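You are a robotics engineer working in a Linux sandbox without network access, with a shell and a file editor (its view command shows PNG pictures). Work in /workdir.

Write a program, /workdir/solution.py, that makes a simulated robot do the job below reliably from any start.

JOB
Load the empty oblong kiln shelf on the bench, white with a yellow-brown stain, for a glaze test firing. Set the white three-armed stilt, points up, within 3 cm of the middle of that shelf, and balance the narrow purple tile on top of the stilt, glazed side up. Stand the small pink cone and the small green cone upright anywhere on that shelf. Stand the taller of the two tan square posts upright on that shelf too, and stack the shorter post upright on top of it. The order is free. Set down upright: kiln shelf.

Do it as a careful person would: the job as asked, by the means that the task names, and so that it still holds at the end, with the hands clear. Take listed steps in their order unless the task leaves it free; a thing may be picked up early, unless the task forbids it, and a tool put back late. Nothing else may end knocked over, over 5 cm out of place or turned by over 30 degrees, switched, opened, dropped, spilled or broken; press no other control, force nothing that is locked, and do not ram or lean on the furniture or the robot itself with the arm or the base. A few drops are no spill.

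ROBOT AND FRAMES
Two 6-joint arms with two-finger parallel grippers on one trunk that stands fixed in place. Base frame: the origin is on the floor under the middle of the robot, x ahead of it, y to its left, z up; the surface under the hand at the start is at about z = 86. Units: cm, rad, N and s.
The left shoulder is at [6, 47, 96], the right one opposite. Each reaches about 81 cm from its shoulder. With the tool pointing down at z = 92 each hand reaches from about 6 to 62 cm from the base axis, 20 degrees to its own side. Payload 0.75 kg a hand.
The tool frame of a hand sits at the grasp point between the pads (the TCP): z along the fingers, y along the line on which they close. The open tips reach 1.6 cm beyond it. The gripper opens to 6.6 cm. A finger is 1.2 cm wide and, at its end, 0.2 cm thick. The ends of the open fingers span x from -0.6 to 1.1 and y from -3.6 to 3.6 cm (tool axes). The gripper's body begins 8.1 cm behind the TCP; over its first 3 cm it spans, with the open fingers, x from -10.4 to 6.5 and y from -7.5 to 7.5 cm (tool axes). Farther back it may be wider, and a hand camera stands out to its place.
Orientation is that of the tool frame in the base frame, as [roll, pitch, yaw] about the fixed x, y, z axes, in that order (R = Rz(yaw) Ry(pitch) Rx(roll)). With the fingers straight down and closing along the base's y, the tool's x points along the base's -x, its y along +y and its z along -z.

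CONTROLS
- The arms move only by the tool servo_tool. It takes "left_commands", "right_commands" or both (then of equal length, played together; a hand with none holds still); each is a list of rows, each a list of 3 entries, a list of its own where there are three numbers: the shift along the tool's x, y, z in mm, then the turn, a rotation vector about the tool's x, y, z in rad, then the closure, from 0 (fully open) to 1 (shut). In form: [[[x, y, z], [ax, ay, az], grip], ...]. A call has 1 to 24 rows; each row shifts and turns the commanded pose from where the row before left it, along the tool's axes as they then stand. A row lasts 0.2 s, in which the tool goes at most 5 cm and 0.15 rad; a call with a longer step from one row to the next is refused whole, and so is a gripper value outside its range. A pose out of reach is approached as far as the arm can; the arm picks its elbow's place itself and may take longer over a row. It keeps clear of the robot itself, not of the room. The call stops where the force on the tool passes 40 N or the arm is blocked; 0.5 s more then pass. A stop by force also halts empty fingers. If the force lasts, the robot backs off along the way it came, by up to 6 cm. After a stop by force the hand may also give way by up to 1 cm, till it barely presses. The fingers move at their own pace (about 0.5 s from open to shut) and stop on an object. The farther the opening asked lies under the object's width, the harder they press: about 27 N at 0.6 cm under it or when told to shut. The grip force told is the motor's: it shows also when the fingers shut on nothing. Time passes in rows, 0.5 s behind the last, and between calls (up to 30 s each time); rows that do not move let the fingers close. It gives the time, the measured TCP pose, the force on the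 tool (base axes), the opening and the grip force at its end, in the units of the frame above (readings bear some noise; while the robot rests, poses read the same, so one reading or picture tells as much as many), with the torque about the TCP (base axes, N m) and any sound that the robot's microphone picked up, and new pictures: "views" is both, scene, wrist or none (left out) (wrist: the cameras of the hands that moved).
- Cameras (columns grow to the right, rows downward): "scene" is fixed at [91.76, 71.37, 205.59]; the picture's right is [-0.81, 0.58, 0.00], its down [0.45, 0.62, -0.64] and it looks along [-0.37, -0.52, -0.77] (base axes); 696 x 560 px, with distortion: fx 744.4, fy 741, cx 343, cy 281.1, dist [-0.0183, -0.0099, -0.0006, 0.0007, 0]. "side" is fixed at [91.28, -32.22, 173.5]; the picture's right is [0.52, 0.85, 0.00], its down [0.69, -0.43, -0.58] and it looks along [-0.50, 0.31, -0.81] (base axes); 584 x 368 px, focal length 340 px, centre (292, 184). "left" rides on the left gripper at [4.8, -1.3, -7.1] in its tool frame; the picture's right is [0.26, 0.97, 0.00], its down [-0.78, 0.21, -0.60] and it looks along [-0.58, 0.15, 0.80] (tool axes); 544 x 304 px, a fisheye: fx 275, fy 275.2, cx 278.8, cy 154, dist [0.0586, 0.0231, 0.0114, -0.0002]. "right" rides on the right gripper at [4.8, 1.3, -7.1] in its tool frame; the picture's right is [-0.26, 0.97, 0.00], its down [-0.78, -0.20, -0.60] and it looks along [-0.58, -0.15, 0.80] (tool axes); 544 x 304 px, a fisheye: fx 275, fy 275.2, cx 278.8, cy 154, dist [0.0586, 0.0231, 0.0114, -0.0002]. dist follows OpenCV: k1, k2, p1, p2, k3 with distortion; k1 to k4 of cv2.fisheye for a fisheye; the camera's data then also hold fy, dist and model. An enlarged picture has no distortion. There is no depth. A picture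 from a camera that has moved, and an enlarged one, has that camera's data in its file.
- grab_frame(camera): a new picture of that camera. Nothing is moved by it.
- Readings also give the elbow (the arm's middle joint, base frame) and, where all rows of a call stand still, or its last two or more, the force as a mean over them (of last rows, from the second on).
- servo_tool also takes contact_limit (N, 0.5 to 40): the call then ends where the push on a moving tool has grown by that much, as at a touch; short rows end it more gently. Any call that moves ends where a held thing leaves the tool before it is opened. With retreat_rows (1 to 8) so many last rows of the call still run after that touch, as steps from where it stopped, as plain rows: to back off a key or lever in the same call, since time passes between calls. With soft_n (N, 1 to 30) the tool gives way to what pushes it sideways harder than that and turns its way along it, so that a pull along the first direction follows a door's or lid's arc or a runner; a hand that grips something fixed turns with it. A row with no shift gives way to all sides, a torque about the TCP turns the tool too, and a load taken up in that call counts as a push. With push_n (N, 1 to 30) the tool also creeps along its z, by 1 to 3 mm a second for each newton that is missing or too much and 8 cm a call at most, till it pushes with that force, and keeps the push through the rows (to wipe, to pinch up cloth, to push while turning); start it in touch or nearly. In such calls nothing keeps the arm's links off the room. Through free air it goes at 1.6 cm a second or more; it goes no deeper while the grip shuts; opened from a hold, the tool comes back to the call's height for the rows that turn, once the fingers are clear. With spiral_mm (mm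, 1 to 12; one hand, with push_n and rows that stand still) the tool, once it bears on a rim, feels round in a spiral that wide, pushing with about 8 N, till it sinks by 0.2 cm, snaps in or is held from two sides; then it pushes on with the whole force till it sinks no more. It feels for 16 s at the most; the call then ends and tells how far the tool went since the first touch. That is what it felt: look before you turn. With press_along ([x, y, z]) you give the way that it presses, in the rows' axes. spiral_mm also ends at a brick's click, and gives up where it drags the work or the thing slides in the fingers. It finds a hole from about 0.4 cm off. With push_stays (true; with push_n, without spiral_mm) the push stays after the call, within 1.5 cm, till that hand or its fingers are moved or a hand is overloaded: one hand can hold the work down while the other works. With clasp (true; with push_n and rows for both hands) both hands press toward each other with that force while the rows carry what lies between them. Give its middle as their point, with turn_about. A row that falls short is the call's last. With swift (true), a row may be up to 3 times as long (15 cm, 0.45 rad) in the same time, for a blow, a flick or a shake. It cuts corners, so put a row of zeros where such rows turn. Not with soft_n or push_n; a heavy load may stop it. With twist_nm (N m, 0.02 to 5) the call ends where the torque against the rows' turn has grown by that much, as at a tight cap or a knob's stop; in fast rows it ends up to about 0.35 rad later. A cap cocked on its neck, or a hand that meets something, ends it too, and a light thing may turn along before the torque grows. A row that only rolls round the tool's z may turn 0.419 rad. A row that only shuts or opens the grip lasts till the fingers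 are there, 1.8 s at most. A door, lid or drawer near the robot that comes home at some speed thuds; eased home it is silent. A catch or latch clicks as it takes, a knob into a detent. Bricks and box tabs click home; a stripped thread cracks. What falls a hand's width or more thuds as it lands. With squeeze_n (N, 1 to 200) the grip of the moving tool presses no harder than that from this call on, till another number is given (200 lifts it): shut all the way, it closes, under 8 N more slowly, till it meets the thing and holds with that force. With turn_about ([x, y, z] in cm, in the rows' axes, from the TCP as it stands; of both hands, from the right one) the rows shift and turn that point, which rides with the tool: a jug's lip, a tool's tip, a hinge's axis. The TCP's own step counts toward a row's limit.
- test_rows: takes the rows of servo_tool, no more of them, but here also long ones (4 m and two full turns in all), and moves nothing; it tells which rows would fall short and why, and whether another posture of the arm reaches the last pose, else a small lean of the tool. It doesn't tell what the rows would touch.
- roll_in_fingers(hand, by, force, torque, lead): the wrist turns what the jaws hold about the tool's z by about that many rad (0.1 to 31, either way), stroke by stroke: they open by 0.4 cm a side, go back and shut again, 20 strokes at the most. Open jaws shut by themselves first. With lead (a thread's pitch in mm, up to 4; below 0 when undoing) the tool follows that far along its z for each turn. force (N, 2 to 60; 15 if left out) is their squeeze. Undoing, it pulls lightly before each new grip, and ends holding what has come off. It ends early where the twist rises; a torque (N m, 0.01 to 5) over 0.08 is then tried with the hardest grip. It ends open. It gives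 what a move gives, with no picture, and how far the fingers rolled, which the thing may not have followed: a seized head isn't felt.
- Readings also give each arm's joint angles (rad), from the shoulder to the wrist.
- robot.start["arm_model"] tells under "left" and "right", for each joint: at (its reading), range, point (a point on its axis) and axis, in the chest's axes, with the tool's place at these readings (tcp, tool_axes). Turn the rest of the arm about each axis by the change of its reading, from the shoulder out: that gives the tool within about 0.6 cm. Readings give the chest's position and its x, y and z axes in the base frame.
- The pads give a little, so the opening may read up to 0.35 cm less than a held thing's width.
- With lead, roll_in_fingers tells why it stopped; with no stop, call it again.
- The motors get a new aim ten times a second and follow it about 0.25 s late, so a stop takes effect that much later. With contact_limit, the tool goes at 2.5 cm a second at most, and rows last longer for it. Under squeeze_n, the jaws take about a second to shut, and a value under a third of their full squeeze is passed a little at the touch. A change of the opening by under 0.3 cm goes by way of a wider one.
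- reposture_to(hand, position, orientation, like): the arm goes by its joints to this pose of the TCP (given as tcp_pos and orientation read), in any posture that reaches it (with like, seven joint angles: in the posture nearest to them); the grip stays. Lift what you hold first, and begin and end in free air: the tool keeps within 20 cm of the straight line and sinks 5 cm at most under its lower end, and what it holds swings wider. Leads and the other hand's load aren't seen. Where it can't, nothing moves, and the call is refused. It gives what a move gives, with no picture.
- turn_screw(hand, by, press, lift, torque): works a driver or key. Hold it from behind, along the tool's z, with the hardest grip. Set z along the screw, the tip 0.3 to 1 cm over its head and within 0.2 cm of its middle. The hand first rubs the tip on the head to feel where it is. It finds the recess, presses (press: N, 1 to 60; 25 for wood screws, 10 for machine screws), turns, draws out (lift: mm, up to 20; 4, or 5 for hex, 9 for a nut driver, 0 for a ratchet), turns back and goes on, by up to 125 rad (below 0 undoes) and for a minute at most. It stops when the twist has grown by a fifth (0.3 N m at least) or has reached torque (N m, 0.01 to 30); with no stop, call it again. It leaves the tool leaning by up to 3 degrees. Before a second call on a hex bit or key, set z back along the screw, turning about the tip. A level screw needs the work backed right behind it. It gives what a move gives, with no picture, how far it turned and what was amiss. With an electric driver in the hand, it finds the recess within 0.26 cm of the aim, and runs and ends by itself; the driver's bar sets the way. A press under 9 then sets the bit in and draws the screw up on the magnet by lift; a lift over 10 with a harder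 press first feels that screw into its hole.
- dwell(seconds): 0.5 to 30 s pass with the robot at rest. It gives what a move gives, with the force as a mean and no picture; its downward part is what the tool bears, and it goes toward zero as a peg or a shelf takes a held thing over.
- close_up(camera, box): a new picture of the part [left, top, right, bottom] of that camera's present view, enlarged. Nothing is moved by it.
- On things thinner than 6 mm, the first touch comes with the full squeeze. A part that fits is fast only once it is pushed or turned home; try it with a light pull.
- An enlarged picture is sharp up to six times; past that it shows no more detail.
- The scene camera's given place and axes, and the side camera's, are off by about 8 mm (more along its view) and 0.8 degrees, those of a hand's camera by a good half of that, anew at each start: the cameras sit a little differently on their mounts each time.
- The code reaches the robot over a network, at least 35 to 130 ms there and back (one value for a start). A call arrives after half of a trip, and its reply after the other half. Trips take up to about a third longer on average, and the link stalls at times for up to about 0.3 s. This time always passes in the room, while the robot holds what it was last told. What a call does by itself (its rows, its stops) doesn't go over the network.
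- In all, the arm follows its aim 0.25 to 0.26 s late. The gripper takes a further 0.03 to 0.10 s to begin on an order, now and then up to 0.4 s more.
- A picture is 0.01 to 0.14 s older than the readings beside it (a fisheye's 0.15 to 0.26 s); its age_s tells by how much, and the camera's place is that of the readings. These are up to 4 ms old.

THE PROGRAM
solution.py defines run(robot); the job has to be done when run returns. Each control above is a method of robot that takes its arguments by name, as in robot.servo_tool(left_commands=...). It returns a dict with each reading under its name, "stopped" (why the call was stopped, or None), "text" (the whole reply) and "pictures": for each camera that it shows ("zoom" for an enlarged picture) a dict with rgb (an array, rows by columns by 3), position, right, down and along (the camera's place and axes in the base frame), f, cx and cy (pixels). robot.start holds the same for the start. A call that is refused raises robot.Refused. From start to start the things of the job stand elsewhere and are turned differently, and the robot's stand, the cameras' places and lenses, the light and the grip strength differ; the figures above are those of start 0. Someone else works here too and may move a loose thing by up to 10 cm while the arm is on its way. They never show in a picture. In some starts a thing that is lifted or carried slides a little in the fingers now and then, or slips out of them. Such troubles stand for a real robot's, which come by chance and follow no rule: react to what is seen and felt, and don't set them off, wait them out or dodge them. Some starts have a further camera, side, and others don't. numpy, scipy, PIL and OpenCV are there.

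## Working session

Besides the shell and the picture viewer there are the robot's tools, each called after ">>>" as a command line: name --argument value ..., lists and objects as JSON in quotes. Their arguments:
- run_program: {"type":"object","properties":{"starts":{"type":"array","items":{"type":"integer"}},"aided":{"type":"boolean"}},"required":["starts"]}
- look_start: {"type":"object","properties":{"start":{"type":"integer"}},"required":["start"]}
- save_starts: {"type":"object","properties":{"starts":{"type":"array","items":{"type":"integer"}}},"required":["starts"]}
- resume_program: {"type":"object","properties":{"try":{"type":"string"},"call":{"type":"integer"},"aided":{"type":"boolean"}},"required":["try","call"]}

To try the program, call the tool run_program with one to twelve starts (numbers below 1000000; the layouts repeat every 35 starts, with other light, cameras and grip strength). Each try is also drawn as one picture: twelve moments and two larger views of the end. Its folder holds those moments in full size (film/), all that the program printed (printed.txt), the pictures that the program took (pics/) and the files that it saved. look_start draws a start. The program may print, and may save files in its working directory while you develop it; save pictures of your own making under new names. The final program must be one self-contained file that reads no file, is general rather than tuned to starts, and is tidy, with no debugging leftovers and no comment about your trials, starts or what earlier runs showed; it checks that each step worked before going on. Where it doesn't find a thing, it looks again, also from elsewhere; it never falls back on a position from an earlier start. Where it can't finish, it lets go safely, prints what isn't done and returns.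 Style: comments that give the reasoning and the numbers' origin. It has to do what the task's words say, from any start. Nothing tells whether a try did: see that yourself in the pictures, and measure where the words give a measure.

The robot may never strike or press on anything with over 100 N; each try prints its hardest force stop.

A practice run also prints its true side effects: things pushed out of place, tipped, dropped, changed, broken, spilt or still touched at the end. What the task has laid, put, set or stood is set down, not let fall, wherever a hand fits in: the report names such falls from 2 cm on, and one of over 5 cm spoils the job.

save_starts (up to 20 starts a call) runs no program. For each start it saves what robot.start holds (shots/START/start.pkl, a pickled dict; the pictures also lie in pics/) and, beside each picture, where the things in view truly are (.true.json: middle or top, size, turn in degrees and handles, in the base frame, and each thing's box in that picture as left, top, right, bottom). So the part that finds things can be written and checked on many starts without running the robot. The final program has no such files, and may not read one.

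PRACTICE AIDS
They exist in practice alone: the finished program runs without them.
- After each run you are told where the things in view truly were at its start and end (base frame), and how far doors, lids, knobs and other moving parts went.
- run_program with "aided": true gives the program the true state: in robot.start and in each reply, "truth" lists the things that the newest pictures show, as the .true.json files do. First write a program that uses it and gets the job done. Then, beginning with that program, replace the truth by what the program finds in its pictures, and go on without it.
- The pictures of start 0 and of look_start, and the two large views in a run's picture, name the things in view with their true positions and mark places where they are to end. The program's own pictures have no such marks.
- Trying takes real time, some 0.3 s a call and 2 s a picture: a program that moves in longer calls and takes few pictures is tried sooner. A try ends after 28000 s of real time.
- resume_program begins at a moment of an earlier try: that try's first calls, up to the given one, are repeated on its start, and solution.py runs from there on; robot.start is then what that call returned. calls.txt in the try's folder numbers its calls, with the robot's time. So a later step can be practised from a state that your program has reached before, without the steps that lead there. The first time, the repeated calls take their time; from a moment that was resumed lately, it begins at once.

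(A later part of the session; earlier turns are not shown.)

```bash
cd /workdir && cat dev/pA_job.py
```

```text
# ---------------------------------------------------------------------------
# The job
# ---------------------------------------------------------------------------

TRAVEL_SPEED, CARRY_SPEED = 22.0, 11.0      # cm/s
# Between the fingers a thing can slide along the tool's x and z and swing about its y, little else.
IN_THE_HAND = [0.8, 0.15, 0.8, 0.03, 0.25, 0.03]
SLIDES = list(itertools.product((-0.9, 0, 0.9), (0, 1, 2), (-0.35, 0, 0.35)))      # x, z and swing to try
MASSES = {"tile": 0.06, "tall post": 0.3, "short post": 0.13}       # kg, as fired clay of that size weighs
# Vantage points high over the strip of loose things: reach, bearing inward, heading beside it, lean.
VANTAGES = [(38, 0.75, 0, 0.2), (45, 0.95, -0.9, 0.5), (58, 0.6, 0.2, 0.6), (44, 0.3, 0.8, 0.3),
            (52, 1.05, 0, 0.3), (33, 0.2, 0, 0), (33, 1.15, -0.6, 0)]


def vantage(arm, reach, bearing, heading, lean, height=106):
    """The posture with the tool that far out from the shoulder; angles count toward the other arm."""
    inward = -np.sign(arm.chain.shoulder[1])
    place = arm.chain.shoulder[:2] + reach * np.array([np.cos(bearing), inward * np.sin(bearing)])
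    return arm.chain.backward(pose(tool_turn(inward * (bearing + heading), lean), [*place, height]))


def parked(arm):
    """High and to the side, short of the bench's edge, where the arm hides nothing."""
    return vantage(arm, 27, -1.0, 0, 0, 116)


class Job:
    def __init__(self, robot):
        self.world = World(robot)
        self.arms = [Arm(robot, "left"), Arm(robot, "right")]
        self.held = None        # the plan for the thing in the hand
        self.attempt = None     # the arm at work, and the posture that it is making for
        self.given_up = set()   # things that even the hands' cameras did not find

    def travel(self, arm, goal):
        legs = free_path(self.world, arm, goal)
        if legs is None:
            raise Trouble(f"the {arm.name} arm has no free way")
        for leg in legs:
            arm.follow(leg, TRAVEL_SPEED)

    def park(self, arm):
        """Up and in first, then round."""
        goal = parked(arm)
        if not arm.in_step:
            arm.get_in_step()
        if np.abs(arm.q - goal).max() > 0.15:
            drawn_in = np.r_[arm.q[0], goal[1:]]
            if self.world.shelf is None:
                arm.follow(between(arm.q, drawn_in), TRAVEL_SPEED)
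            else:
                self.travel(arm, drawn_in)
            arm.follow(between(arm.q, goal), TRAVEL_SPEED)

    def calibrate(self, arm):
        """Looks from high up till three postures have told the arm's errors."""
        arm.open_to(OPEN)
        for place in VANTAGES:
            self.travel(arm, vantage(arm, *place))
            self.world.look(arm)
            if len(arm.sightings) >= 3:
                return
        raise Trouble(f"the {arm.name} hand's camera can't tell where it is")

    def hunt(self, name):
        """Looks for a missing thing with the hands' cameras: where it was, behind the posts as the scene
        camera sees them, then all over the bench and the shelf."""
        world, eye = self.world, self.world.scene_frame[:3, 3]
        points = [world.things[name][:3, 3]] * 2 if name in world.things else []
        for post in filter(world.knows, ("tall post", "short post")):
            top = apply(world.things[post], 0.7 * SHAPES[post].height * UP)
            points.append(top + (top - eye) * (top[2] - BENCH_Z) / (eye[2] - top[2]))
        points += [np.array([35, y, BENCH_Z]) for y in (44, 22, 0, -22, -44)]
        points += [apply(world.shelf, [x, 0, SHELF_HEIGHT]) for x in (-15, 15)]
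        eyes = []
        for point in points:
            point = np.r_[point[:2], SHELF_Z if world.on_shelf(point) else BENCH_Z]
            arm, goal = viewpoint(world, self.arms, point, eyes[-1:])
            if arm is None:
                continue
            self.park(self.arms[arm is self.arms[0]])
            self.attempt = (arm, goal)
            arm.open_to(OPEN)
            self.travel(arm, goal)
            view = world.look(arm)
            eyes.append(view.frame[:3, 3])
            if world.search(view, name, world.places(name, point, 20), [UPRIGHT] + FALLEN[name]):
                return
        self.given_up.add(name)

    def watch(self, arm):
        """A look from the hand, which corrects the things near it. Any that has been moved is trouble.

        Gives the view and the things that it confirmed.
        """
        world = self.world
        view = world.look(arm, self.held)
        carried = [] if self.held is None else [(SHAPES[self.held.name], self.in_hand())]
        seen = []
        for name, before in sorted(world.things.items(), key=lambda item: -item[1][2, 3]):
            if world.knows(name) and not world.loaded(name) and np.linalg.norm((before - arm.tool())[:2, 3]) < 14:
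                seen += [name] * world.refresh(view, name, carried=carried)
                if not world.knows(name) or np.linalg.norm((world.things[name] - before)[:3, 3]) > 1.2:
                    raise Trouble(f"the {name} is not where it was")
        return view, seen

    def open_for(self, arm, name, frame, grasp):
        """As wide as the neighbours allow, so that a hand that strays doesn't brush the thing."""
        def cost(spare):
            tools = (frame @ grasp.tool)[None]
            return access_cost(self.world, arm, name, frame, tools, opening(grasp.width, spare))[0] + 1 / spare
        arm.open_to(opening(grasp.width, min((ROOM_TO_LEAVE, ROOM_TO_PICK, 1.2), key=cost)))

    def pick(self, plan):
        world, arm, name, grasp = self.world, plan.arm, plan.name, plan.grasp

        def short_of(distance):
            tool = world.things[name] @ grasp.tool
            way = (withdrawn(name, world.things[name], tool) - tool)[:3, 3]
            return shifted(tool, way * min(distance / np.linalg.norm(way), 1))

        self.attempt = (arm, arm.posture(short_of(0)))
        planned = world.things[name]
        self.open_for(arm, name, planned, grasp)
        self.travel(arm, arm.posture(short_of(np.inf)))
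        seen = self.watch(arm)[1]
        self.check_grasp(plan, planned)
        arm.move(short_of(np.inf))
        arm.move(short_of(1.8), within=0.25)
        seen += self.watch(arm)[1]
        self.check_grasp(plan, planned)
        if name not in seen:
            raise Trouble(f"the {name} does not show from here")
        arm.move(short_of(0), 3.0, 0.15, 4)
        tool = arm.tool()
        arm.open_to(0)
        # The pads give by up to 0.35 cm.
        if not -0.5 < arm.gap - grasp.width < 0.3:
            raise Trouble(f"the fingers did not close on the {name}")
        self.held = plan._replace(grasp=Grasp(inverse(world.things.pop(name)) @ tool, grasp.width))
        arm.load = MASSES.get(name, 0.0)
        arm.move(shifted(tool, LIFT * UP), 4.0)

    def check_grasp(self, plan, planned):
        """A grasp was chosen for one pose of the thing, and may not suit a much corrected one."""
        if displacement(plan.name, self.world.things[plan.name], planned) > 1.5:
            raise Trouble(f"the {plan.name} lies otherwise than it seemed")

    def in_hand(self):
        """Where the held thing is."""
        return self.held.arm.tool() @ inverse(self.held.grasp.tool)

    def watch_held(self):
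        """Like watch, and sees how the thing now sits in the fingers."""
        arm, name, grasp = self.held.arm, self.held.name, self.held.grasp
        view, _ = self.watch(arm)
        self.check_hold()
        axes = arm.tool() @ pose(np.eye(3), PINCH)

        def fit(x, z, swing):
            start = axes @ pose(rot([0, swing, 0]), [x, 0, z]) @ inverse(axes) @ self.in_hand()
            return fit_thing(view, name, start, (), IN_THE_HAND, axes)

        best = fit(0, 0, 0)
        if best.quality < 0.8 and best.share > 0.3:
            best = better(best, [fit(*slide) for slide in SLIDES], 0.12)
        # Where the fingers hide most of it, a fit can drift; then only a clear gain counts.
        unmoved = fit_thing(view, name, self.in_hand(), reaches=())
        if best.quality > max(STILL_THERE, unmoved.quality + (0.02 if best.share > 0.3 else 0.35)):
            self.held = self.held._replace(grasp=Grasp(inverse(best.frame) @ arm.tool(), grasp.width))

    def check_hold(self):
        """Fingers that have closed farther than the thing allows have lost it."""
        arm, name = self.held.arm, self.held.name
        if arm.gap < self.held.grasp.width - 0.6:
            frame = self.in_hand()
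            frame[2, 3] = SHELF_Z if self.world.on_shelf(frame[:3, 3]) else BENCH_Z
            self.world.things[name], self.held, arm.load = frame, None, 0.0
            self.world.lost.add(name)
            raise Trouble(f"the {name} has slipped out")

    def reroute(self, anywhere):
        """Plans anew for the thing as it sits in the fingers; failing all else, to a spare place.

        Tells whether there is a way.
        """
        world, (_, arm, name, grasp, _), start = self.world, self.held, self.in_hand()

        def move(goals):
            return best_put(world, arm, name, start, (grasp.tool[None], np.array([grasp.width]), np.zeros(1)), goals)

        plan = None if anywhere else plan_thing(world, self.arms, name, start, move)
        if plan is None or np.isinf(plan.cost):
            plan = move(spare_goals(world, name, start))
        if np.isfinite(plan.cost):
            self.held = plan
        return np.isfinite(plan.cost)

    def carry(self):
        """To over the goal. At the top of a climb, a look tells whether the thing still hangs as high."""
        for stop in (True, False):
            _, arm, name, grasp, goal = self.held
            path, _ = carry_path(self.world, arm, name, grasp, self.in_hand(), goal)
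            if path is None:
                raise Trouble(f"the way for the {name} is barred")
            heights = (arm.tool(path) @ inverse(grasp.tool))[:, 2, 3]
            top = (heights > heights.max() - 0.1).argmax()
            stop = stop and heights[top] > heights[0] + 5
            arm.follow(path[:top + 1] if stop else path, CARRY_SPEED, 2)
            self.watch_held()
            if not stop:
                break

    def put(self, anywhere=False):
        world, arm, name = self.world, self.held.arm, self.held.name
        self.watch_held()
        if not self.reroute(anywhere):
            self.set_down()
            return
        goal = self.held.goal
        # A goal on another thing follows that thing as the pictures correct it.
        support = SUPPORT[name] if on_support(name, goal) else None
        seat = goal if support is None else inverse(world.things[support]) @ goal

        def place():
            return seat if support is None else world.things[support] @ seat

        def over(height):
            tool = shifted(place(), height * UP) @ self.held.grasp.tool
            ground = gap_between(hand_shape(round(arm.gap, 1)), tool[None], grounds(world))[0]
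            if arm.posture(tool)[2] < 0.63 or ground < -0.5:
                raise Trouble(f"the {name} has shifted too far in the fingers")
            return tool

        self.attempt = (arm, arm.posture(over(0)))
        self.carry()
        arm.move(over(hover_height(name, goal)), within=0.3)
        if support is not None:
            arm.move(over(1.6), 3.0, 0.2)
            self.watch_held()
            arm.move(over(1.6), 3.0, 0.2)
        arm.move(over(0.5), 3.0, 0.2)
        arm.move(over(-0.06), 1.5, 0.15, 2)
        self.check_hold()
        self.release(place())
        self.watch(arm)

    def set_down(self):
        """Lowers a thing that has nowhere to go till it stands on what is under it, and lets go."""
        arm, name, frame = self.held.arm, self.held.name, self.in_hand()
        lower = np.array([shifted(frame, -depth * UP) for depth in np.arange(0, 30, 0.1)])
        frame = lower[(gap_between(SHAPES[name], lower, self.world.solids() + grounds(self.world)) < 0).argmax()]
        arm.move(frame @ self.held.grasp.tool, 3.0, 0.2)
        self.release(frame)

    def release(self, frame):
        _, arm, name, grasp, _ = self.held
        self.open_for(arm, name, frame, grasp)
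        self.held, arm.load = None, 0.0
        self.world.note(name, frame)
        arm.move(withdrawn(name, frame, arm.tool()), 5.0, 1.0)

    def next_plan(self):
        world = self.world
        for name in THINGS:
            if not world.knows(name) or world.done(name) or world.loaded(name):
                continue
            # What belongs on another thing waits for that, unless it is in that thing's way.
            support = SUPPORT.get(name)
            if support is None or world.done(support) or world.knows(support) and world.loaded(support):
                plan = plan_thing(world, self.arms, name, world.things[name],
                                  functools.partial(plan_move, world, self.arms, name))
                if np.isfinite(plan.cost):
                    return plan
        return None

    def step(self):
        """Does the next thing that is to be done; False if there is none."""
        world, self.attempt = self.world, None
        if self.held is not None:
            self.put()
            return True
        for arm in self.arms:
            self.park(arm)
        if world.wood_map is None:
            world.map_bench()
        for arm in self.arms:
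            if len(arm.sightings) < 3:
                self.calibrate(arm)
                self.park(arm)
        world.survey()
        # What is missing is found first, as a hand might run into it.
        self.given_up = {name for name in self.given_up if not world.knows(name)}
        for name in THINGS:
            if not world.knows(name) and name not in self.given_up:
                self.hunt(name)
                return True
        plan = self.next_plan()
        if plan is not None:
            self.pick(plan)
        return plan is not None

    def recover(self):
        """After trouble: lifts a thing that is still held clear, else opens a low hand and raises it."""
        if self.attempt is not None:
            self.attempt[0].mishaps.append(self.attempt[1])
            self.attempt = None
        if self.held is not None:
            arm = self.held.arm
            arm.send(arm.rest_rows(3))
            self.check_hold()
            if not arm.in_step:
                arm.move(shifted(arm.tool(), LIFT * UP), 4.0, 1.0)
                arm.get_in_step()
            return
        for arm in self.arms:
            if arm.grip == 1:
                arm.open_to(arm.gap + 1.6)
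            rise = min(102 - apply(arm.tool(), PINCH)[2], 7)
            if rise > 0:
                way = UP - arm.tool()[:3, 2]
                arm.move(shifted(arm.tool(), rise * way / way[2]), 5.0, 1.0)


def run(robot):
    job = Job(robot)

    def tried(action):
        """The action's result, or None after trouble, from which the arms are then freed."""
        try:
            return action()
        except (Trouble, robot.Refused) as trouble:
            print(f"Looking again, as {trouble}.")
        for _ in range(3):
            with contextlib.suppress(Trouble, robot.Refused):
                return job.recover()

    # The job takes twelve steps; the rest are for troubles.
    for _ in range(45):
        if tried(job.step) is False:
            break
    for action in (lambda: job.put(anywhere=True), job.set_down):
        if job.held is not None:
            tried(action)
    for arm in job.arms:
        tried(functools.partial(job.park, arm))
    left = [name for name in THINGS if not job.world.done(name)]
    print("Not done: " + ", ".join(left) + "." if left else "The shelf is loaded.")
```

```bash
cd /workdir && cat dev/p0_base.py dev/p1_view.py dev/p2_shapes.py
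```

```text
import contextlib
import copy
import functools
import itertools
from collections import namedtuple

import cv2
import numpy as np
from scipy.spatial import ConvexHull
from scipy.spatial.transform import Rotation

BENCH_Z = 86.0
UP = np.array([0.0, 0.0, 1.0])
DEG = np.pi / 180


# ---------------------------------------------------------------------------
# Poses are 4 x 4 matrices, lengths are in cm
# ---------------------------------------------------------------------------

def rot(vector):
    return cv2.Rodrigues(np.asarray(vector, float))[0]


def rotvec(matrix):
    return Rotation.from_matrix(matrix[:3, :3]).as_rotvec()


def pose(turn, place):
    result = np.eye(4)
    result[:3, :3], result[:3, 3] = turn, place
    return result


def flat_pose(x, y, z, yaw):
    return pose(rot([0, 0, yaw]), [x, y, z])


def inverse(frame):
    return pose(frame[:3, :3].T, -frame[:3, :3].T @ frame[:3, 3])


def apply(frame, points):
    return np.asarray(points, float) @ frame[:3, :3].T + frame[:3, 3]


def shifted(frame, shift):
    return pose(frame[:3, :3], frame[:3, 3] + shift)


def nudged(frame, step):
    """The frame shifted by step[:3] and turned about its own origin by step[3:], in base axes."""
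    return pose(rot(step[3:6]) @ frame[:3, :3], frame[:3, 3] + step[:3])


def difference(frame, origin):
    """The step for which nudged(origin, step) is the frame."""
    return np.r_[frame[:3, 3] - origin[:3, 3], rotvec(frame[:3, :3] @ origin[:3, :3].T)]


def yaw_of(frame):
    return np.arctan2(frame[1, 0], frame[0, 0])


def wrap(angle, period=2 * np.pi):
    return (angle + period / 2) % period - period / 2


def robust_fit(residuals, start, spread, scale, rounds=6):
    """Gauss-Newton with Cauchy weights and a prior of that spread round zero.

    Gives the parameters and their covariance; `scale` is the residuals' noise.
    """
    x, spread = np.array(start, float), np.asarray(spread, float)
    for _ in range(rounds):
        r = residuals(x)
        slopes = np.array([(residuals(x + 1e-4 * e) - r) / 1e-4 for e in np.eye(len(x))]).T
        weight = 1 / (1 + (r / (1.5 * scale)) ** 2) / scale ** 2
        normal = slopes.T @ (slopes * weight[:, None]) + np.diag(spread ** -2)
        x -= np.linalg.solve(normal, slopes.T @ (weight * r) + x / spread ** 2)
    return x, np.linalg.inv(normal)


# ---------------------------------------------------------------------------
# Pictures
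# ---------------------------------------------------------------------------

def sample(image, pixels):
    """Interpolated values at an (a, b, 2) array of pixels; zero outside the image."""
    pixels = np.clip(pixels, -10, 1e4).astype(np.float32)
    return cv2.remap(image, pixels[..., 0], pixels[..., 1], cv2.INTER_LINEAR)


def blur(image, sigma):
    return cv2.GaussianBlur(image, (0, 0), sigma)


def grow(mask, pixels):
    size = 2 * abs(int(pixels)) + 1
    work = cv2.dilate if pixels > 0 else cv2.erode
    return work(mask.astype(np.uint8), np.ones((size, size), np.uint8)) > 0


class View:
    """A picture with its lens and with the pose that we believe its camera had."""

    def __init__(self, picture):
        self.rgb = picture["rgb"].astype(np.float32)
        axes = np.array([picture["right"], picture["down"], picture["along"]], float).T
        self.frame = pose(Rotation.from_matrix(axes).as_matrix(), picture["position"])
        self.focal = np.array([picture["f"], picture.get("fy", picture["f"])], float)
        # The given centre counts from the first pixel's corner, arrays from its middle.
        self.centre = np.array([picture["cx"], picture["cy"]], float) - 0.5
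        self.lens, self.dist = picture.get("model"), picture.get("dist")
        self.size = np.array(self.rgb.shape[1::-1])
        self.smooth = blur(self.rgb, 0.8)
        self.usable = np.ones(self.rgb.shape[:2], bool)
        self.wood = None

    def project(self, points, frame=None):
        frame = self.frame if frame is None else frame
        local = (np.asarray(points, float) - frame[:3, 3]) @ frame[:3, :3]
        xy = local[..., :2] / np.maximum(local[..., 2:], 1e-2)
        if self.lens is not None:
            k = self.dist
            if self.lens == "fisheye":
                r = np.linalg.norm(xy, axis=-1, keepdims=True) + 1e-9
                t = np.arctan(r)
                xy = xy / r * t * (1 + k[0] * t ** 2 + k[1] * t ** 4 + k[2] * t ** 6 + k[3] * t ** 8)
            else:
                # Far outside the picture the polynomial would fold back into it.
                r2 = np.minimum((xy ** 2).sum(-1, keepdims=True), 1.5)
                x, y = xy[..., :1], xy[..., 1:]
                xy = xy * (1 + k[0] * r2 + k[1] * r2 ** 2 + k[4] * r2 ** 3) + np.concatenate(
                    [2 * k[2] * x * y + k[3] * (r2 + 2 * x * x),
                     k[2] * (r2 + 2 * y * y) + 2 * k[3] * x * y], -1)
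        return xy * self.focal + self.centre

    def rays(self, pixels):
        """Base-frame directions through pixels of a picture without distortion."""
        xy = (np.asarray(pixels, float) - self.centre) / self.focal
        return np.concatenate([xy, np.ones_like(xy[..., :1])], -1) @ self.frame[:3, :3].T

    def at_height(self, pixels, z):
        rays = self.rays(pixels)
        return self.frame[:3, 3] + rays * (z - self.frame[2, 3]) / np.minimum(rays[..., 2:], -1e-3)

    def shows(self, pixels, mask=None):
        """Which pixels lie in the picture and in the mask (by default, its usable part)."""
        x, y = pixels[..., 0] + 0.5, pixels[..., 1] + 0.5
        inside = (x >= 0) & (y >= 0) & (x < self.size[0]) & (y < self.size[1])
        mask = self.usable if mask is None else mask
        return inside & mask[(y * inside).astype(int), (x * inside).astype(int)]

    def pixels_per_cm(self, point):
        return self.focal[0] / max((point - self.frame[:3, 3]) @ self.frame[:3, 2], 1.0)


def stitch(whole, tiles):
    """One large picture from close-ups of a fixed camera.

    Each close-up has an exposure of its own, so its broad shading is taken from the whole picture.
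    """
    focal = np.mean([tile.focal[0] for tile in tiles])
    low = np.min([-tile.centre / tile.focal for tile in tiles], 0)
    high = np.max([(tile.size - 1 - tile.centre) / tile.focal for tile in tiles], 0)
    size = np.ceil((high - low) * focal).astype(int)
    total, weights = np.zeros((size[1], size[0], 3), np.float32), np.zeros(size[::-1], np.float32)
    for tile in tiles:
        grid = np.stack(np.meshgrid(np.arange(tile.size[0]), np.arange(tile.size[1])), -1)
        pixels = whole.project(whole.frame[:3, 3] + tile.rays(grid))
        coarse, seen = sample(whole.rgb, pixels), grow(whole.shows(pixels), -4)
        matched = np.empty_like(tile.rgb)
        levels = np.linspace(1, 99, 25)
        for c in range(3):
            have = np.r_[0, np.percentile(blur(tile.rgb[..., c], 1.5)[seen], levels), 256]
            want = np.r_[0, np.percentile(coarse[..., c][seen], levels), 256]
            curve = np.polyfit(have[:-1], want[:-1], 2)
            matched[..., c] = np.polyval(curve, np.minimum(tile.rgb[..., c], have[-2] + 30))
        zoom = focal / tile.focal
        warp = np.c_[np.diag(zoom), -low * focal - tile.centre * zoom]
        # Weights that fade toward a tile's border hide the seams.
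        weight = (np.minimum(grid, tile.size - 1 - grid).min(-1).clip(0, 20)).astype(np.float32)
        total += cv2.warpAffine(matched * weight[..., None], warp, tuple(size))
        weights += cv2.warpAffine(weight, warp, tuple(size))
    axes = whole.frame[:3, :3].T
    view = View(dict(rgb=(total / np.maximum(weights, 1e-3)[..., None]).clip(0, 255),
                     right=axes[0], down=axes[1], along=axes[2], position=whole.frame[:3, 3],
                     f=focal, cx=0.5 - low[0] * focal, cy=0.5 - low[1] * focal))
    view.usable = weights > 0.5
    return view


# ---------------------------------------------------------------------------
# The things' shapes, measured in close-ups. Origin: middle of the foot, z up.
# ---------------------------------------------------------------------------

def box(x0, x1, y0, y1, z0, z1):
    return np.array(list(itertools.product((x0, x1), (y0, y1), (z0, z1))), float)


def ring(radius, z, corners=8, x=0.0):
    angles = np.arange(corners) * 2 * np.pi / corners
    return np.c_[x + radius * np.cos(angles), radius * np.sin(angles), np.full(corners, z)]


class Shape:
    """Convex parts, and points along their edges and along marks on their faces.

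    `core` lists points at which the thing shows its colour, and `symmetry` tells how often it looks
    the same in one turn.
    """

    def __init__(self, parts, marks=(), core=(), spacing=0.25, symmetry=1, outline=True):
        self.parts = [np.array(part, float) for part in parts]
        self.core, self.symmetry = np.array(core, float), symmetry
        self.corners = np.vstack(self.parts)
        self.height = self.corners[:, 2].max()
        self.middle = np.array([0, 0, self.height / 2])
        self.radius = np.linalg.norm(self.corners - self.middle, axis=1).max()
        self.planes, edges = [], []
        for index, part in enumerate(self.parts):
            hull = ConvexHull(part)
            self.planes.append(np.unique(hull.equations.round(4), axis=0).astype(np.float32))
            for face, others in enumerate(hull.neighbors if outline else []):
                for k, other in enumerate(others):
                    normals = hull.equations[[face, other], :3]
                    if other > face and normals[0] @ normals[1] < 0.9999:
                        edges.append((*part[np.delete(hull.simplices[face], k)], *normals, index))
        for loop, normal in marks:
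            edges += [(a, b, normal, normal, 0) for a, b in zip(loop, np.roll(loop, -1, 0))]
        rows = []
        for a, b, first, second, index in edges:
            length = np.linalg.norm(b - a)
            count = int(round(length / spacing))
            rows += [np.r_[a + (b - a) * (i + 0.5) / count, (b - a) / length, first, second, index]
                     for i in range(count)]
        rows = np.array(rows)
        self.points, self.tangents, self.first, self.second = np.split(rows[:, :12], 4, 1)
        self.owner = rows[:, 12].astype(int)
        # Fewer points do for collision tests.
        points = np.vstack([self.corners, self.points])
        self.skin = points[np.unique(np.round(points / (3 * spacing)), axis=0, return_index=True)[1]]
        # A blunt edge shows only where it is part of the outline.
        creases = (self.first * self.second).sum(1)
        self.blunt = (creases > 0.65) & (creases < 0.99995)

    def hides(self, eye, points, owner=None):
        """Which points a part other than their own covers, all in the shape's frame."""
        hidden = np.zeros(len(points), bool)
        for index, planes in enumerate(self.planes):
            near = points @ planes[:, :3].T + planes[:, 3] - 0.01
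            slope = (eye - points) @ planes[:, :3].T
            cut = -near / np.where(np.abs(slope) < 1e-9, 1e-9, slope)
            enter = np.where(slope < 0, cut, 0).max(1).clip(0)
            leave = np.where(slope >= 0, cut, 1).min(1).clip(None, 1)
            hidden |= (enter < leave) & (True if owner is None else owner != index)
        return hidden

    def visible(self, eye):
        first = ((eye - self.points) * self.first).sum(1) > 0
        second = ((eye - self.points) * self.second).sum(1) > 0
        seen = np.where(self.blunt, first ^ second, first | second)
        if len(self.parts) > 1:
            seen[seen] = ~self.hides(eye, self.points[seen], self.owner[seen])
        return seen

    def distance(self, points):
        """How far points lie outside (beside corners, a little too low); below zero inside."""
        columns = np.ones((4, points.size // 3), np.float32)
        columns[:3] = points.reshape(-1, 3).T
        return np.min([(planes @ columns).max(0) for planes in self.planes], 0).reshape(points.shape[:-1])


def post_shape(width, height, bore):
    # The flanks bulge: the corners stand in by 5.5 % of the half width.
    half, corner = width / 2, width / 2 * 0.945
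    section = [(corner * x, corner * y) for x in (-1, 1) for y in (-1, 1)]
    section += [(half, 0), (-half, 0), (0, half), (0, -half)]
    return Shape([[(x, y, z) for x, y in section for z in (0, height)]],
                 [(ring(bore, height, 16), UP), (ring(bore, 0, 16), -UP)],
                 np.vstack([ring(1.4, share * height, 4) for share in (0.2, 0.6, 1)]), 0.35, 4)


def three_times(points):
    return [np.array(points) @ rot([0, 0, k * 120 * DEG]).T for k in range(3)]


# The stilt's origin is its hub. Each arm carries a point 2.8 cm out.
ARM_TOP = 1.05
STILT_PARTS = (three_times(box(0, 3.36, -0.58, 0.58, 0, ARM_TOP))
               + three_times(np.vstack([ring(0.37, ARM_TOP, x=2.8), ring(0.08, 2.3, x=2.8)])))
# A cone is a three-sided spike on a plate.
CONE_SHAPE = Shape([box(-1.68, 1.68, -1.28, 1.28, 0, 0.65),
                    [(0.61, 0, 0.65), (-0.75, 0.8, 0.65), (-0.75, -0.8, 0.65),
                     (0.7, 0, 6.15), (0.41, 0.18, 6.15), (0.41, -0.18, 6.15)]],
                   core=np.vstack([box(-1.15, 1.15, -0.8, 0.8, 0.65, 0.65)[::2],
                                   [(-0.2, 0, 1.5), (-0.05, 0, 2.5), (0.1, 0, 3.5)]]))
SHAPES = {
    "stilt": Shape(STILT_PARTS, core=np.vstack(three_times([(x, 0, ARM_TOP) for x in (0.5, 1.1, 1.7)])),
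                   symmetry=3),
    "tile": Shape([box(-7.58, 7.58, -0.92, 0.92, 0, 0.94)],
                  core=[(x, 0, 0.94) for x in np.linspace(-7, 7, 9)], spacing=0.3, symmetry=2),
    "pink cone": CONE_SHAPE,
    "green cone": CONE_SHAPE,
    "tall post": post_shape(4.22, 10.15, 1.01),
    "short post": post_shape(3.84, 5.03, 0.91),
}
# The order of work: the far middle first, and the stack last, so that no arm has to pass it.
THINGS = list(SHAPES)


def lying(shape, down):
    """The pose in which the shape lies over the origin with that direction of its own pointing down."""
    frame = pose(Rotation.align_vectors(-UP, down)[0].as_matrix(), np.zeros(3))
    return shifted(frame, -np.r_[apply(frame, shape.core).mean(0)[:2], apply(frame, shape.corners)[:, 2].min()])


# How a thing can lie once it has fallen over. A cone then rests on its tip and an edge of its plate.
UPRIGHT = np.eye(4)
FALLEN_CONE = [lying(CONE_SHAPE, down) for down in ((1, 0, 0.18), (-1, 0, 0.38), (0, 1, 0.2), (0, -1, 0.2))]
FALLEN = {"stilt": [], "tile": [], "pink cone": FALLEN_CONE, "green cone": FALLEN_CONE,
          **{name: [lying(SHAPES[name], (1, 0, 0))] for name in ("tall post", "short post")}}

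# The shelf is 50 x 25 x 2.2. Its white coat ends short of the tan rim, and that border is the
# sharpest line on it.
SHELF_HALF, SHELF_HEIGHT = np.array([25.0, 12.5]), 2.2
COAT_HALF = np.array([24.17, 12.08])
SHELF_Z = BENCH_Z + SHELF_HEIGHT
SHAPES["shelf"] = Shape(
    [box(-SHELF_HALF[0], SHELF_HALF[0], -SHELF_HALF[1], SHELF_HALF[1], 0, SHELF_HEIGHT)],
    [(np.array([[*(COAT_HALF * signs), SHELF_HEIGHT] for signs in ((1, 1), (-1, 1), (-1, -1), (1, -1))]), UP)],
    spacing=0.6, symmetry=2, outline=False)


def silhouette(view, shape, frame, mask=None):
    """The pixels that the shape covers in that pose, drawn into the mask if one is given."""
    mask = np.zeros(view.usable.shape, np.uint8) if mask is None else mask
    for part in shape.parts:
        points = apply(frame, part)
        depth = (points - view.frame[:3, 3]) @ view.frame[:3, 2]
        if (depth < 1).all():
            continue
        # Corners behind the camera give way to the points where their edges leave its view.
        front, back = points[depth >= 1], points[depth < 1]
        share = (depth[depth >= 1, None] - 1) / (depth[depth >= 1, None] - depth[None, depth < 1])
        cuts = front[:, None] + share[..., None] * (back[None] - front[:, None])
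        pixels = view.project(np.vstack([front, cuts.reshape(-1, 3)])).clip(-3e4, 3e4)
        cv2.fillConvexPoly(mask, cv2.convexHull((pixels * 8).astype(np.int32)), 1, shift=3)
    return mask


def hidden_by(solids, eye, points):
    """Which points one of the solids, each a shape and its pose, hides from the eye."""
    hidden = np.zeros(len(points), bool)
    for shape, frame in solids:
        hidden |= shape.hides(apply(inverse(frame), eye), apply(inverse(frame), points))
    return hidden


def edge_matches(view, shape, frame, reach, others=(), whiteness=False):
    """Looks across the shape's visible edges, `reach` pixels each way, for the sharpest step.

    Gives the edge points (shape's frame), their normals and matches in the picture, and the steps'
    heights. With `whiteness`, only a fall from white on the way outward counts.
    """
    eye = view.frame[:3, 3]
    seen = shape.visible(apply(inverse(frame), eye))
    local, tangents = shape.points[seen], shape.tangents[seen]
    points = apply(frame, local)
    pixels = view.project(points)
    along = view.project(points + 0.05 * tangents @ frame[:3, :3].T) - pixels
    along /= np.linalg.norm(along, axis=1, keepdims=True) + 1e-9
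    normals = along[:, ::-1] * [-1, 1]
    keep = ((points - eye) @ view.frame[:3, 2] > 2) & ~hidden_by(others, eye, points)
    for side in (-1, 0, 1):
        keep &= view.shows(pixels + side * (reach + 2) * normals)
    local, pixels, along, normals = local[keep], pixels[keep], along[keep], normals[keep]
    if not len(local):
        return local, normals, pixels, np.zeros(0)
    steps = np.arange(-int(reach) - 2, int(reach) + 3)
    line = pixels[:, None] + steps[None, :, None] * normals[:, None]
    profile = sum(sample(view.rgb, line + t * along[:, None]) for t in (-1.5, 0, 1.5)) / 3
    if whiteness:
        # The rim has about half the coat's blue; what is darker still must not count again.
        blue = (profile[..., 2] / (profile[..., 2].max(1, keepdims=True) + 10)).clip(0.5)
        strength = (blue[:, :-2] - blue[:, 2:]).clip(0)
    else:
        # A change of hue marks an outline more surely than one of brightness, as shadows have too.
        change = np.log((profile[:, 2:] + 25) / (profile[:, :-2] + 25))
        mean = change.mean(-1, keepdims=True)
        strength = np.sqrt(mean[..., 0] ** 2 + 3 * ((change - mean) ** 2).sum(-1))
    nearness = np.exp(-0.5 * (steps[2:-2] / (0.8 * reach)) ** 2)
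    peaks = (strength[:, 1:-1] >= strength[:, 2:]) & (strength[:, 1:-1] >= strength[:, :-2])
    best = (np.sqrt(strength[:, 1:-1]) * peaks * nearness).argmax(1) + 1
    rows = np.arange(len(best))
    before, peak, after = (strength[rows, best + k] for k in (-1, 0, 1))
    offset = steps[best + 1] + (0.5 * (after - before) / (2 * peak - before - after + 1e-6)).clip(-0.5, 0.5)
    return local, normals, pixels + offset[:, None] * normals, peak * peaks[rows, best - 1]


def edge_misses(view, matches, frame, camera=None):
    """How far, in pixels, the edges in that pose lie from their matches."""
    local, normals, matched, _ = matches
    return ((view.project(apply(frame, local), camera) - matched) * normals).sum(1)


def strong(matches, least=0.05):
    keep = matches[3] > least
    return tuple(part[keep] for part in matches)
```

```bash
cd /workdir && cat dev/p3_shelf.py dev/p4_map.py dev/p5_find.py
```

```text
# ---------------------------------------------------------------------------
# Finding the shelf
# ---------------------------------------------------------------------------

def plane_grid(x0, x1, y0, y1, z, step):
    """Points of a level plane; rows run along y and columns along x."""
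    x, y = np.meshgrid(np.arange(x0, x1, step), np.arange(y0, y1, step))
    return np.stack([x, y, np.full_like(x, z)], -1)


def tones(rgb):
    """Brightness, redness and yellowness as log ratios, which light and exposure only shift."""
    red, green, blue = np.moveaxis(np.log(rgb + 8), -1, 0)
    return np.stack([(red + green + blue) / 3, red - green, green - blue], -1)


def wood_tone(view):
    """The bench's tone in this picture: the median over the strip in front of the shelves."""
    pixels = view.project(plane_grid(26, 50, -60, 60, BENCH_Z, 0.7))
    values = tones(sample(view.rgb, pixels)[view.shows(pixels)])
    return np.median(values[values[:, 0] > np.percentile(values[:, 0], 75) - 0.7], 0)


def find_shelf(view):
    """The pose of the oblong white patch that is as large as the shelf's coat, or None."""
    step = 0.5
    grid = plane_grid(25, 105, -75, 75, SHELF_Z, step)
    pixels = view.project(grid)
    tone = tones(sample(view.rgb, pixels)) - wood_tone(view)
    # Against the wood, the coat is brighter by about 0.37, less red by 0.13, less yellow by 0.16.
    known = view.shows(pixels) & (tone[..., 0] > -0.8)
    white = known & (tone[..., 0] > 0.08) & (tone[..., 1] < -0.05) & (tone[..., 2] < -0.06)
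    votes = np.where(white, 1, np.where(known, -0.5, 0)).astype(np.float32)
    span = np.arange(-29, 29.1, step)
    offsets = np.stack(np.meshgrid(span, span), -1)
    best = (-np.inf,)
    for yaw in np.arange(0, 180, 3) * DEG:
        outside = (np.abs(offsets @ rot([0, 0, yaw])[:2, :2]) - COAT_HALF).max(-1)
        # White inside and none in a band round it, which rules out the larger cream shelf.
        stencil = np.where(outside < 0, 1, np.where(outside < 2.5, -1.5, 0)).astype(np.float32)
        score = cv2.filter2D(votes, -1, stencil, borderType=cv2.BORDER_CONSTANT)
        at = np.unravel_index(score.argmax(), score.shape)
        best = max(best, (score[at] / (stencil > 0).sum(), *grid[at][:2], yaw))
    return flat_pose(best[1], best[2], BENCH_Z, best[3]) if best[0] > 0.45 else None


def fit_shelf(view, frame, others=(), level=False):
    """Fits the coat's border. Gives the shelf's pose and the share of the border that fits.

    With `level`, the camera's height and tilt are set too: the oblong's known size fixes them far
    better than the 0.8 cm and 0.8 degrees to which they are given.
    """
    shape, given, scale = SHAPES["shelf"], view.frame, view.pixels_per_cm(frame[:3, 3])
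    spread = [5, 5, 0.2] + ([1.2, 0.02, 0.02] if level else [1e-5] * 3)

    def poses(x):
        # The camera turns about the shelf, so that levelling leaves the shelf where it is.
        pivot = pose(np.eye(3), frame[:3, 3])
        return (nudged(frame, np.array([x[0], x[1], 0, 0, 0, x[2]])),
                nudged(pivot, np.array([0, 0, x[3], x[4], x[5], 0])) @ inverse(pivot) @ given)

    x = np.zeros(6)
    for reach in (2.0, 1.0, 0.4, 0.25):
        matches = edge_matches(view, shape, poses(x)[0], max(reach * scale, 3), others, whiteness=True)
        found = strong(matches, 0.04)
        if len(found[0]) < 20:
            view.frame = given
            return frame, 0.0
        x, _ = robust_fit(lambda p: edge_misses(view, found, *poses(p)), x, spread,
                          max(0.15 * reach * scale, 0.4))
        view.frame = poses(x)[1]
    close = np.abs(edge_misses(view, found, poses(x)[0])) < max(0.15 * scale, 1.0)
    return poses(x)[0], close.sum() / len(matches[0])


# ---------------------------------------------------------------------------
# Where a hand's camera truly is: its picture is matched with a map of the bench's scratches and
# the shelf's stains, drawn from the scene camera
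# ---------------------------------------------------------------------------

MAP_STEP = 0.1      # cm a cell: about the width of a scratch


def relief(view, points, usable):
    """The fine markings at the points of a plane, evened in contrast, and where they are known."""
    pixels = view.project(points)
    known = view.shows(pixels, usable) & ((points - view.frame[:3, 3]) @ view.frame[:3, 2] > 2)
    # Scratches and stains stand out most in blue.
    level = np.log(0.3 * view.rgb[..., 1] + 0.7 * view.rgb[..., 2] + 15)
    cell = np.linalg.norm(np.gradient(pixels, axis=0), axis=-1)
    values = np.where(cell > 1.7, sample(blur(level, 1.0), pixels), sample(level, pixels))
    weight = known.astype(np.float32)

    def mean(image, sigma):
        return blur(image * weight, sigma) / (blur(weight, sigma) + 1e-4)

    fine = mean(values, 0.8) - mean(values, 4.0)
    return fine / np.sqrt(mean(fine ** 2, 8.0) + 0.006 ** 2) * weight, known


class PlaneMap:
    """The markings of one level surface, in that surface's own frame."""

    def __init__(self, view, frame, extent, z, usable):
        self.points = plane_grid(*extent, z, MAP_STEP).astype(np.float32)
        self.marks, self.known = relief(view, apply(frame, self.points), usable)

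    def matches(self, view, frame, usable, reach, half=16):
        """Patches that the view and the map share, sought within `reach` cm.

        Gives their places in the base frame, their pixels, and for each two weighted directions in
        the plane: a patch with one straight scratch tells nothing along it.
        """
        eye = apply(inverse(frame), view.frame[:3, 3])
        height = eye[2] - self.points[0, 0, 2]
        # Beyond three and a half times the camera's height the plane is seen too flat.
        limit = min(3.5 * height, 42)
        rough = self.points[::10, ::10]
        near = view.shows(view.project(apply(frame, rough)), usable) & self.known[::10, ::10]
        near &= np.linalg.norm(rough - eye, axis=-1) < limit
        if near.sum() < 8:
            return []
        rows, columns = np.nonzero(near)
        top, left = max(10 * rows.min() - 10, 0), max(10 * columns.min() - 10, 0)
        points = self.points[top:10 * rows.max() + 10, left:10 * columns.max() + 10]
        marks, known = relief(view, apply(frame, points), usable)
        known &= np.linalg.norm(points - eye, axis=-1) < limit
        share = cv2.blur(known.astype(np.float32), (2 * half + 1,) * 2, borderType=cv2.BORDER_CONSTANT)
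        margin = int(reach / MAP_STEP) + 1
        padded = np.pad(self.marks, margin)
        stride = int(np.clip(np.sqrt(known.sum() / 220), 0.6 * half, 2 * half))
        found = []
        for row in range(half, marks.shape[0] - half, stride):
            for column in range(half, marks.shape[1] - half, stride):
                if share[row, column] < 0.8:
                    continue
                patch = marks[row - half:row + half + 1, column - half:column + half + 1]
                r, c, size = top + row - half, left + column - half, 2 * (half + margin) + 1
                window = padded[r:r + size, c:c + size]
                if patch.std() < 0.5 or window.std() < 0.3:
                    continue
                score = cv2.matchTemplate(window, patch, cv2.TM_CCOEFF_NORMED)
                _, peak, _, (x, y) = cv2.minMaxLoc(score)
                if peak < 0.45 or not (0 < x < 2 * margin and 0 < y < 2 * margin):
                    continue
                s = score[y - 1:y + 2, x - 1:x + 2]
                cross = (s[0, 2] + s[2, 0] - s[0, 0] - s[2, 2]) / 4
                bend = np.array([[2 * peak - s[1, 0] - s[1, 2], cross], [cross, 2 * peak - s[0, 1] - s[2, 1]]])
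                fine = np.linalg.solve(bend + 0.01 * np.eye(2), [s[1, 2] - s[1, 0], s[2, 1] - s[0, 1]]) / 2
                sharpness, axes = np.linalg.eigh(bend)
                place = points[row, column] + np.r_[np.array([x, y]) - margin + fine.clip(-1, 1), 0] * MAP_STEP
                found.append((apply(frame, place), view.project(apply(frame, points[row, column])),
                              np.sqrt((sharpness / 0.15).clip(0.02, 1))[:, None] * axes.T @ frame[:2, :2].T))
        return found


def bare_wood(view):
    """Pixels whose surroundings have the wood's tone; other things' tops lie off its plane."""
    small = cv2.resize(view.rgb, None, fx=0.25, fy=0.25, interpolation=cv2.INTER_AREA)
    tone = tones(cv2.medianBlur(small, 5)) - wood_tone(view)
    tint = tone[..., 1] - 0.6 * tone[..., 2]
    wood = (tone[..., 0] > -0.7) & (tone[..., 0] < 0.3) & (tint > -0.06) & (tint < 0.12)
    return cv2.resize(grow(wood, -1).astype(np.uint8), tuple(view.size), interpolation=cv2.INTER_NEAREST) > 0


def patch_misses(view, found, camera):
    """How far, in cm on their plane, the patches' pixels point beside their places."""
    places, pixels, weights = found
    rays = np.c_[(pixels - view.centre) / view.focal, np.ones(len(pixels))] @ camera[:3, :3].T
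    hits = camera[:3, 3] + rays * (places[:, 2:] - camera[2, 3]) / np.minimum(rays[:, 2:], -0.02)
    return np.einsum("nij,nj->ni", weights, (hits - places)[:, :2])


def consensus(view, found, spread):
    """The camera step that most patches agree on, by trying the steps that random triples ask for."""
    base = patch_misses(view, found, view.frame)
    slopes = np.stack([(patch_misses(view, found, nudged(view.frame, 1e-3 * e)) - base) / 1e-3
                       for e in np.eye(6)], -1)
    picks = np.random.default_rng(0).integers(len(base), size=(600, 3))
    a, b = slopes[picks].reshape(-1, 6, 6) / 0.1, base[picks].reshape(-1, 6, 1) / 0.1
    steps = -np.linalg.solve(a.transpose(0, 2, 1) @ a + np.diag(spread ** -2.0), a.transpose(0, 2, 1) @ b)[..., 0]
    misses = np.linalg.norm(base + np.einsum("nij,kj->kni", slopes, steps), axis=-1)
    best = (np.exp(-(misses / 0.25) ** 2).sum(1) - 0.3 * ((steps / spread) ** 2).sum(1)).argmax()
    return steps[best], misses[best] < 0.35


def locate_camera(view, surfaces, shelf, others, spread):
    """Moves the view's frame to where the maps and the shelf's border put it.

    `surfaces` lists (map, frame, usable pixels). Gives the covariance of the result, or None with
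    the frame unchanged if too few patches agree.
    """
    given, spread = view.frame, np.asarray(spread, float)
    height = max(given[2, 3] - BENCH_Z, 8)
    first = min(2 * (spread[0] + 1.5 * height * spread[3]), 5.0)
    for reach in ([first] if first > 1 else []) + [1.0, 0.4]:
        found = [match for plane, frame, usable in surfaces
                 for match in plane.matches(view, frame, usable(view), reach)]
        if len(found) < 6:
            view.frame = given
            return None
        found = tuple(np.array(part) for part in zip(*found))
        if reach > 0.5:
            step, agree = consensus(view, found, spread if reach > 1 else spread / 2)
            view.frame = nudged(view.frame, step)
            found = tuple(part[agree] for part in found)
        border = strong(edge_matches(view, SHAPES["shelf"], shelf, {1.0: 10, 0.4: 4}.get(reach, 0), others,
                                     whiteness=True), 0.12) if reach <= 1 else None

        def residuals(x):
            camera = nudged(given, x)
            misses = patch_misses(view, found, camera).ravel() / 0.04
            return misses if border is None else np.r_[misses, edge_misses(view, border, shelf, camera) / 0.8]

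        x, covariance = robust_fit(residuals, difference(view.frame, given), spread, 1.0 if reach < 0.5 else 2.5)
        view.frame = nudged(given, x)
    close = np.linalg.norm(patch_misses(view, found, view.frame), axis=1) < 0.1
    if close.sum() < 8 or close.mean() < 0.5:
        view.frame = given
        return None
    return covariance


# ---------------------------------------------------------------------------
# Finding the small things: by colour first, then by their outlines
# ---------------------------------------------------------------------------

def ramp(values, low, high):
    return np.clip((values - low) / (high - low), 0, 1)


def likeness(view, name, points):
    """From 0 to 1, how well the picture has that thing's colour at the points; NaN where unseen.

    In redness and yellowness against the wood, white is (-0.12, -0.16), purple (0.05, -0.55), pink
    (0, -0.12) to (0.3, 0) in shade, green (-0.22, 0) and tan (-0.05, 0.2) to (0.2, 0.55) in shade.
    """
    pixels = view.project(points)
    flat = np.resize(pixels, (pixels.size // 2000 + 1, 1000, 2))
    rgb = sample(view.smooth, flat).reshape(-1, 3)[:pixels.size // 2].reshape(points.shape)
    _, red, yellow = np.moveaxis(tones(rgb) - view.wood, -1, 0)
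    if name == "stilt":
        like = ramp(-red - yellow, 0.05, 0.16) * ramp(-np.abs(red - yellow), -0.18, -0.1)
    elif name == "tile":
        like = ramp(-yellow, 0.2, 0.33)
    elif name == "pink cone":
        like = ramp(red - yellow, 0.04, 0.1) * ramp(yellow, -0.35, -0.25) * ramp(red, -0.1, -0.05)
    elif name == "green cone":
        like = ramp(0.7 * yellow - red, 0.06, 0.13) * ramp(-red, 0.03, 0.1)
    else:
        like = ramp(yellow - red, 0.09, 0.18) * ramp(yellow, 0.06, 0.12)
    ahead = (points - view.frame[:3, 3]) @ view.frame[:3, 2] > 2
    return np.where(view.shows(pixels) & ahead, like, np.nan)


def edge_field(view, points, radius):
    """Round the points, the strength of edges in eight directions, at 5 pixels a cm and spread by one."""
    scale, pixels = view.pixels_per_cm(points.mean(0)), view.project(points)
    zoom = min(5 / scale, 1.0)
    low = np.clip(pixels.min(0) - 1.4 * radius * scale, 0, view.size - 24).astype(int)
    high = np.clip(pixels.max(0) + 1.4 * radius * scale, low + 24, view.size).astype(int)
    crop = view.rgb[low[1]:high[1], low[0]:high[0]]
    small = cv2.resize(crop, tuple(np.ceil((high - low) * zoom).astype(int) + 1), interpolation=cv2.INTER_AREA)
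    level = np.log(blur(small, 0.6) + 25)
    mean = level.mean(-1, keepdims=True)
    down, right = np.gradient(np.concatenate([mean, 1.7 * (level - mean)], -1), axis=(0, 1))
    xx, xy, yy = (right * right).sum(-1), (right * down).sum(-1), (down * down).sum(-1)
    field = []
    for angle in np.arange(8, dtype=np.float32) * np.pi / 8:
        across = xx * np.cos(angle) ** 2 + xy * np.sin(2 * angle) + yy * np.sin(angle) ** 2
        strength = (np.sqrt(across.clip(0)) - 1.5 * np.sqrt((xx + yy - across).clip(0))).clip(0)
        field.append(cv2.dilate(strength / (strength + 0.03), np.ones((3, 3))))
    return np.array(field), low, np.array(small.shape[1::-1]) / (high - low)


def guesses(view, name, rest, places, count):
    """The likeliest poses of a thing that lies as `rest` has it at one of the places."""
    shape = SHAPES[name]
    core = apply(rest, shape.core)
    axis = np.outer(np.percentile(core[:, 2], [10, 50, 90]), UP)
    places = places[np.nan_to_num(likeness(view, name, places[:, None] + axis)).max(1) > 0.5]
    if not len(places):
        return []
    # Seen from afar, the same edges show over a wide block of places.
    size = 0.2 * np.linalg.norm(places - view.frame[:3, 3], axis=1).min()
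    blocks = np.unique(np.c_[places[:, :2] // size, places[:, 2]], axis=0, return_inverse=True)[1].ravel()
    period = 2 * np.pi / (shape.symmetry if rest[2, 2] > 0.9 else 1)
    yaws = np.linspace(0, period, int(period * max(np.linalg.norm(core[:, :2], axis=1).max(), 1.8) / 0.5), False)
    found = []
    for block in range(blocks.max() + 1):
        spots = places[blocks == block]
        middle = spots.mean(0)
        field, low, zoom = edge_field(view, spots + apply(rest, shape.middle), shape.radius)
        for yaw in yaws:
            frame = flat_pose(*middle, yaw) @ rest
            seen = np.nonzero(shape.visible(apply(inverse(frame), view.frame[:3, 3])))[0]
            seen = seen[::len(seen) // 45 + 1]
            points = apply(frame, shape.points[seen])
            along = view.project(points + 0.05 * shape.tangents[seen] @ frame[:3, :3].T) - view.project(points)
            bins = np.round(np.arctan2(along[:, 0], -along[:, 1]) * 8 / np.pi).astype(int) % 8
            pixels = view.project(points + (spots - middle)[:, None])
            cells = ((pixels - low + 0.5) * zoom).astype(int).clip(0, np.array(field.shape[:0:-1]) - 1)
            edges = np.where(view.shows(pixels), field[bins, cells[..., 1], cells[..., 0]], 0.3).mean(1)
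            colour = likeness(view, name, apply(frame, shape.core) + (spots - middle)[:, None])
            score = edges * (0.3 + np.nan_to_num(colour, nan=0.3).mean(1))
            found += [(score[i], yaw, *spots[i]) for i in np.argsort(-score)[:3]]
    best = []
    for _, yaw, *place in sorted(found, reverse=True):
        frame = flat_pose(*place, yaw) @ rest
        if all(np.linalg.norm(frame[:3, 3] - other[:3, 3]) > 1.5
               or abs(wrap(yaw - yaw_of(other @ inverse(rest)), period)) > 0.5 for other in best):
            best.append(frame)
            if len(best) == count:
                break
    return best


Fit = namedtuple("Fit", "frame quality share")      # how well it fits, and how much is in view: 0 to 1
# How far a fit may shift along and turn about each axis.
ON_A_SURFACE = [1.0, 1.0, 1e-4, 1e-5, 1e-5, 0.3]
ANYHOW = [1.0, 1.0, 0.6, 0.15, 0.15, 0.3]
# Poses that a fit can mistake for the right one: a cone turned on the spot, the tile slid along itself.
MISTAKES = {name: [flat_pose(0, 0, 0, k * np.pi / 2) for k in (1, 2, 3)] * ("cone" in name) for name in THINGS}
MISTAKES["tile"] = [flat_pose(x, 0, 0, 0) for x in np.arange(-10.45, 10.5, 1.1)]


def fit_thing(view, name, frame, others=(), freedom=ON_A_SURFACE, axes=None, reaches=(0.6, 0.3, 0.15)):
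    """Fits the thing's edges, within the freedom about those axes (by default, the base's)."""
    shape, eye = SHAPES[name], view.frame[:3, 3]
    axes = pose(np.eye(3), frame[:3, 3]) if axes is None else axes
    local = inverse(axes) @ frame
    scale = view.pixels_per_cm(apply(frame, shape.middle))

    def placed(x):
        return axes @ nudged(np.eye(4), x) @ local

    x = np.zeros(6)
    for reach in reaches:
        found = strong(edge_matches(view, shape, placed(x), max(reach * scale, 2), others), 0.035)
        if len(found[0]) < 10:
            break
        weight = np.sqrt(np.minimum(found[3] / 0.15, 1))
        x, _ = robust_fit(lambda p: weight * edge_misses(view, found, placed(p)), x, freedom,
                          max(0.2 * reach * scale, 0.5), 4)
    frame = placed(x)
    matches = edge_matches(view, shape, frame, max(0.2 * scale, 3), others)
    share = len(matches[0]) / max(shape.visible(apply(inverse(frame), eye)).sum(), 1)
    core = apply(frame, shape.core)
    colour = likeness(view, name, core)[~hidden_by(others, eye, core)]
    if len(matches[0]) < 10 or np.isnan(colour).all():
        return Fit(frame, 0.0, 0.0)
    near = ramp(-np.abs(edge_misses(view, matches, frame)) / max(0.07 * scale, 0.8), -2, -1)
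    support = (near * ramp(matches[3], 0.02, 0.08)).mean()
    return Fit(frame, float(support * ramp(np.nanmean(colour), 0.1, 0.5)), float(share))


def better(fit, rivals, by):
    """The best of the rivals if it beats the fit by that much, and not by going out of view; else the fit."""
    return max([fit] + [rival for rival in rivals if rival.quality > fit.quality + by and rival.share > 0.8 * fit.share],
               key=lambda each: each.quality)


def best_fit(view, name, frame, others):
    """Fits a thing that rests about there. Where that leaves a doubt, other explanations are tried."""
    fit = fit_thing(view, name, frame, others)
    if 0.3 < fit.quality < 0.95 and view.pixels_per_cm(frame[:3, 3]) > 10:
        fit = better(fit, [fit_thing(view, name, fit.frame @ change, others)
                           for change in MISTAKES[name] if frame[2, 2] > 0.9], 0.03)
    # Only a camera near by can tell that a thing is propped on something.
    if 0.15 < fit.quality < 0.85 and np.linalg.norm((frame - view.frame)[:3, 3]) < 45:
        fit = better(fit, [fit_thing(view, name, fit.frame, others, ANYHOW, reaches=(0.9, 0.6, 0.3, 0.15))], 0.15)
    return fit
```

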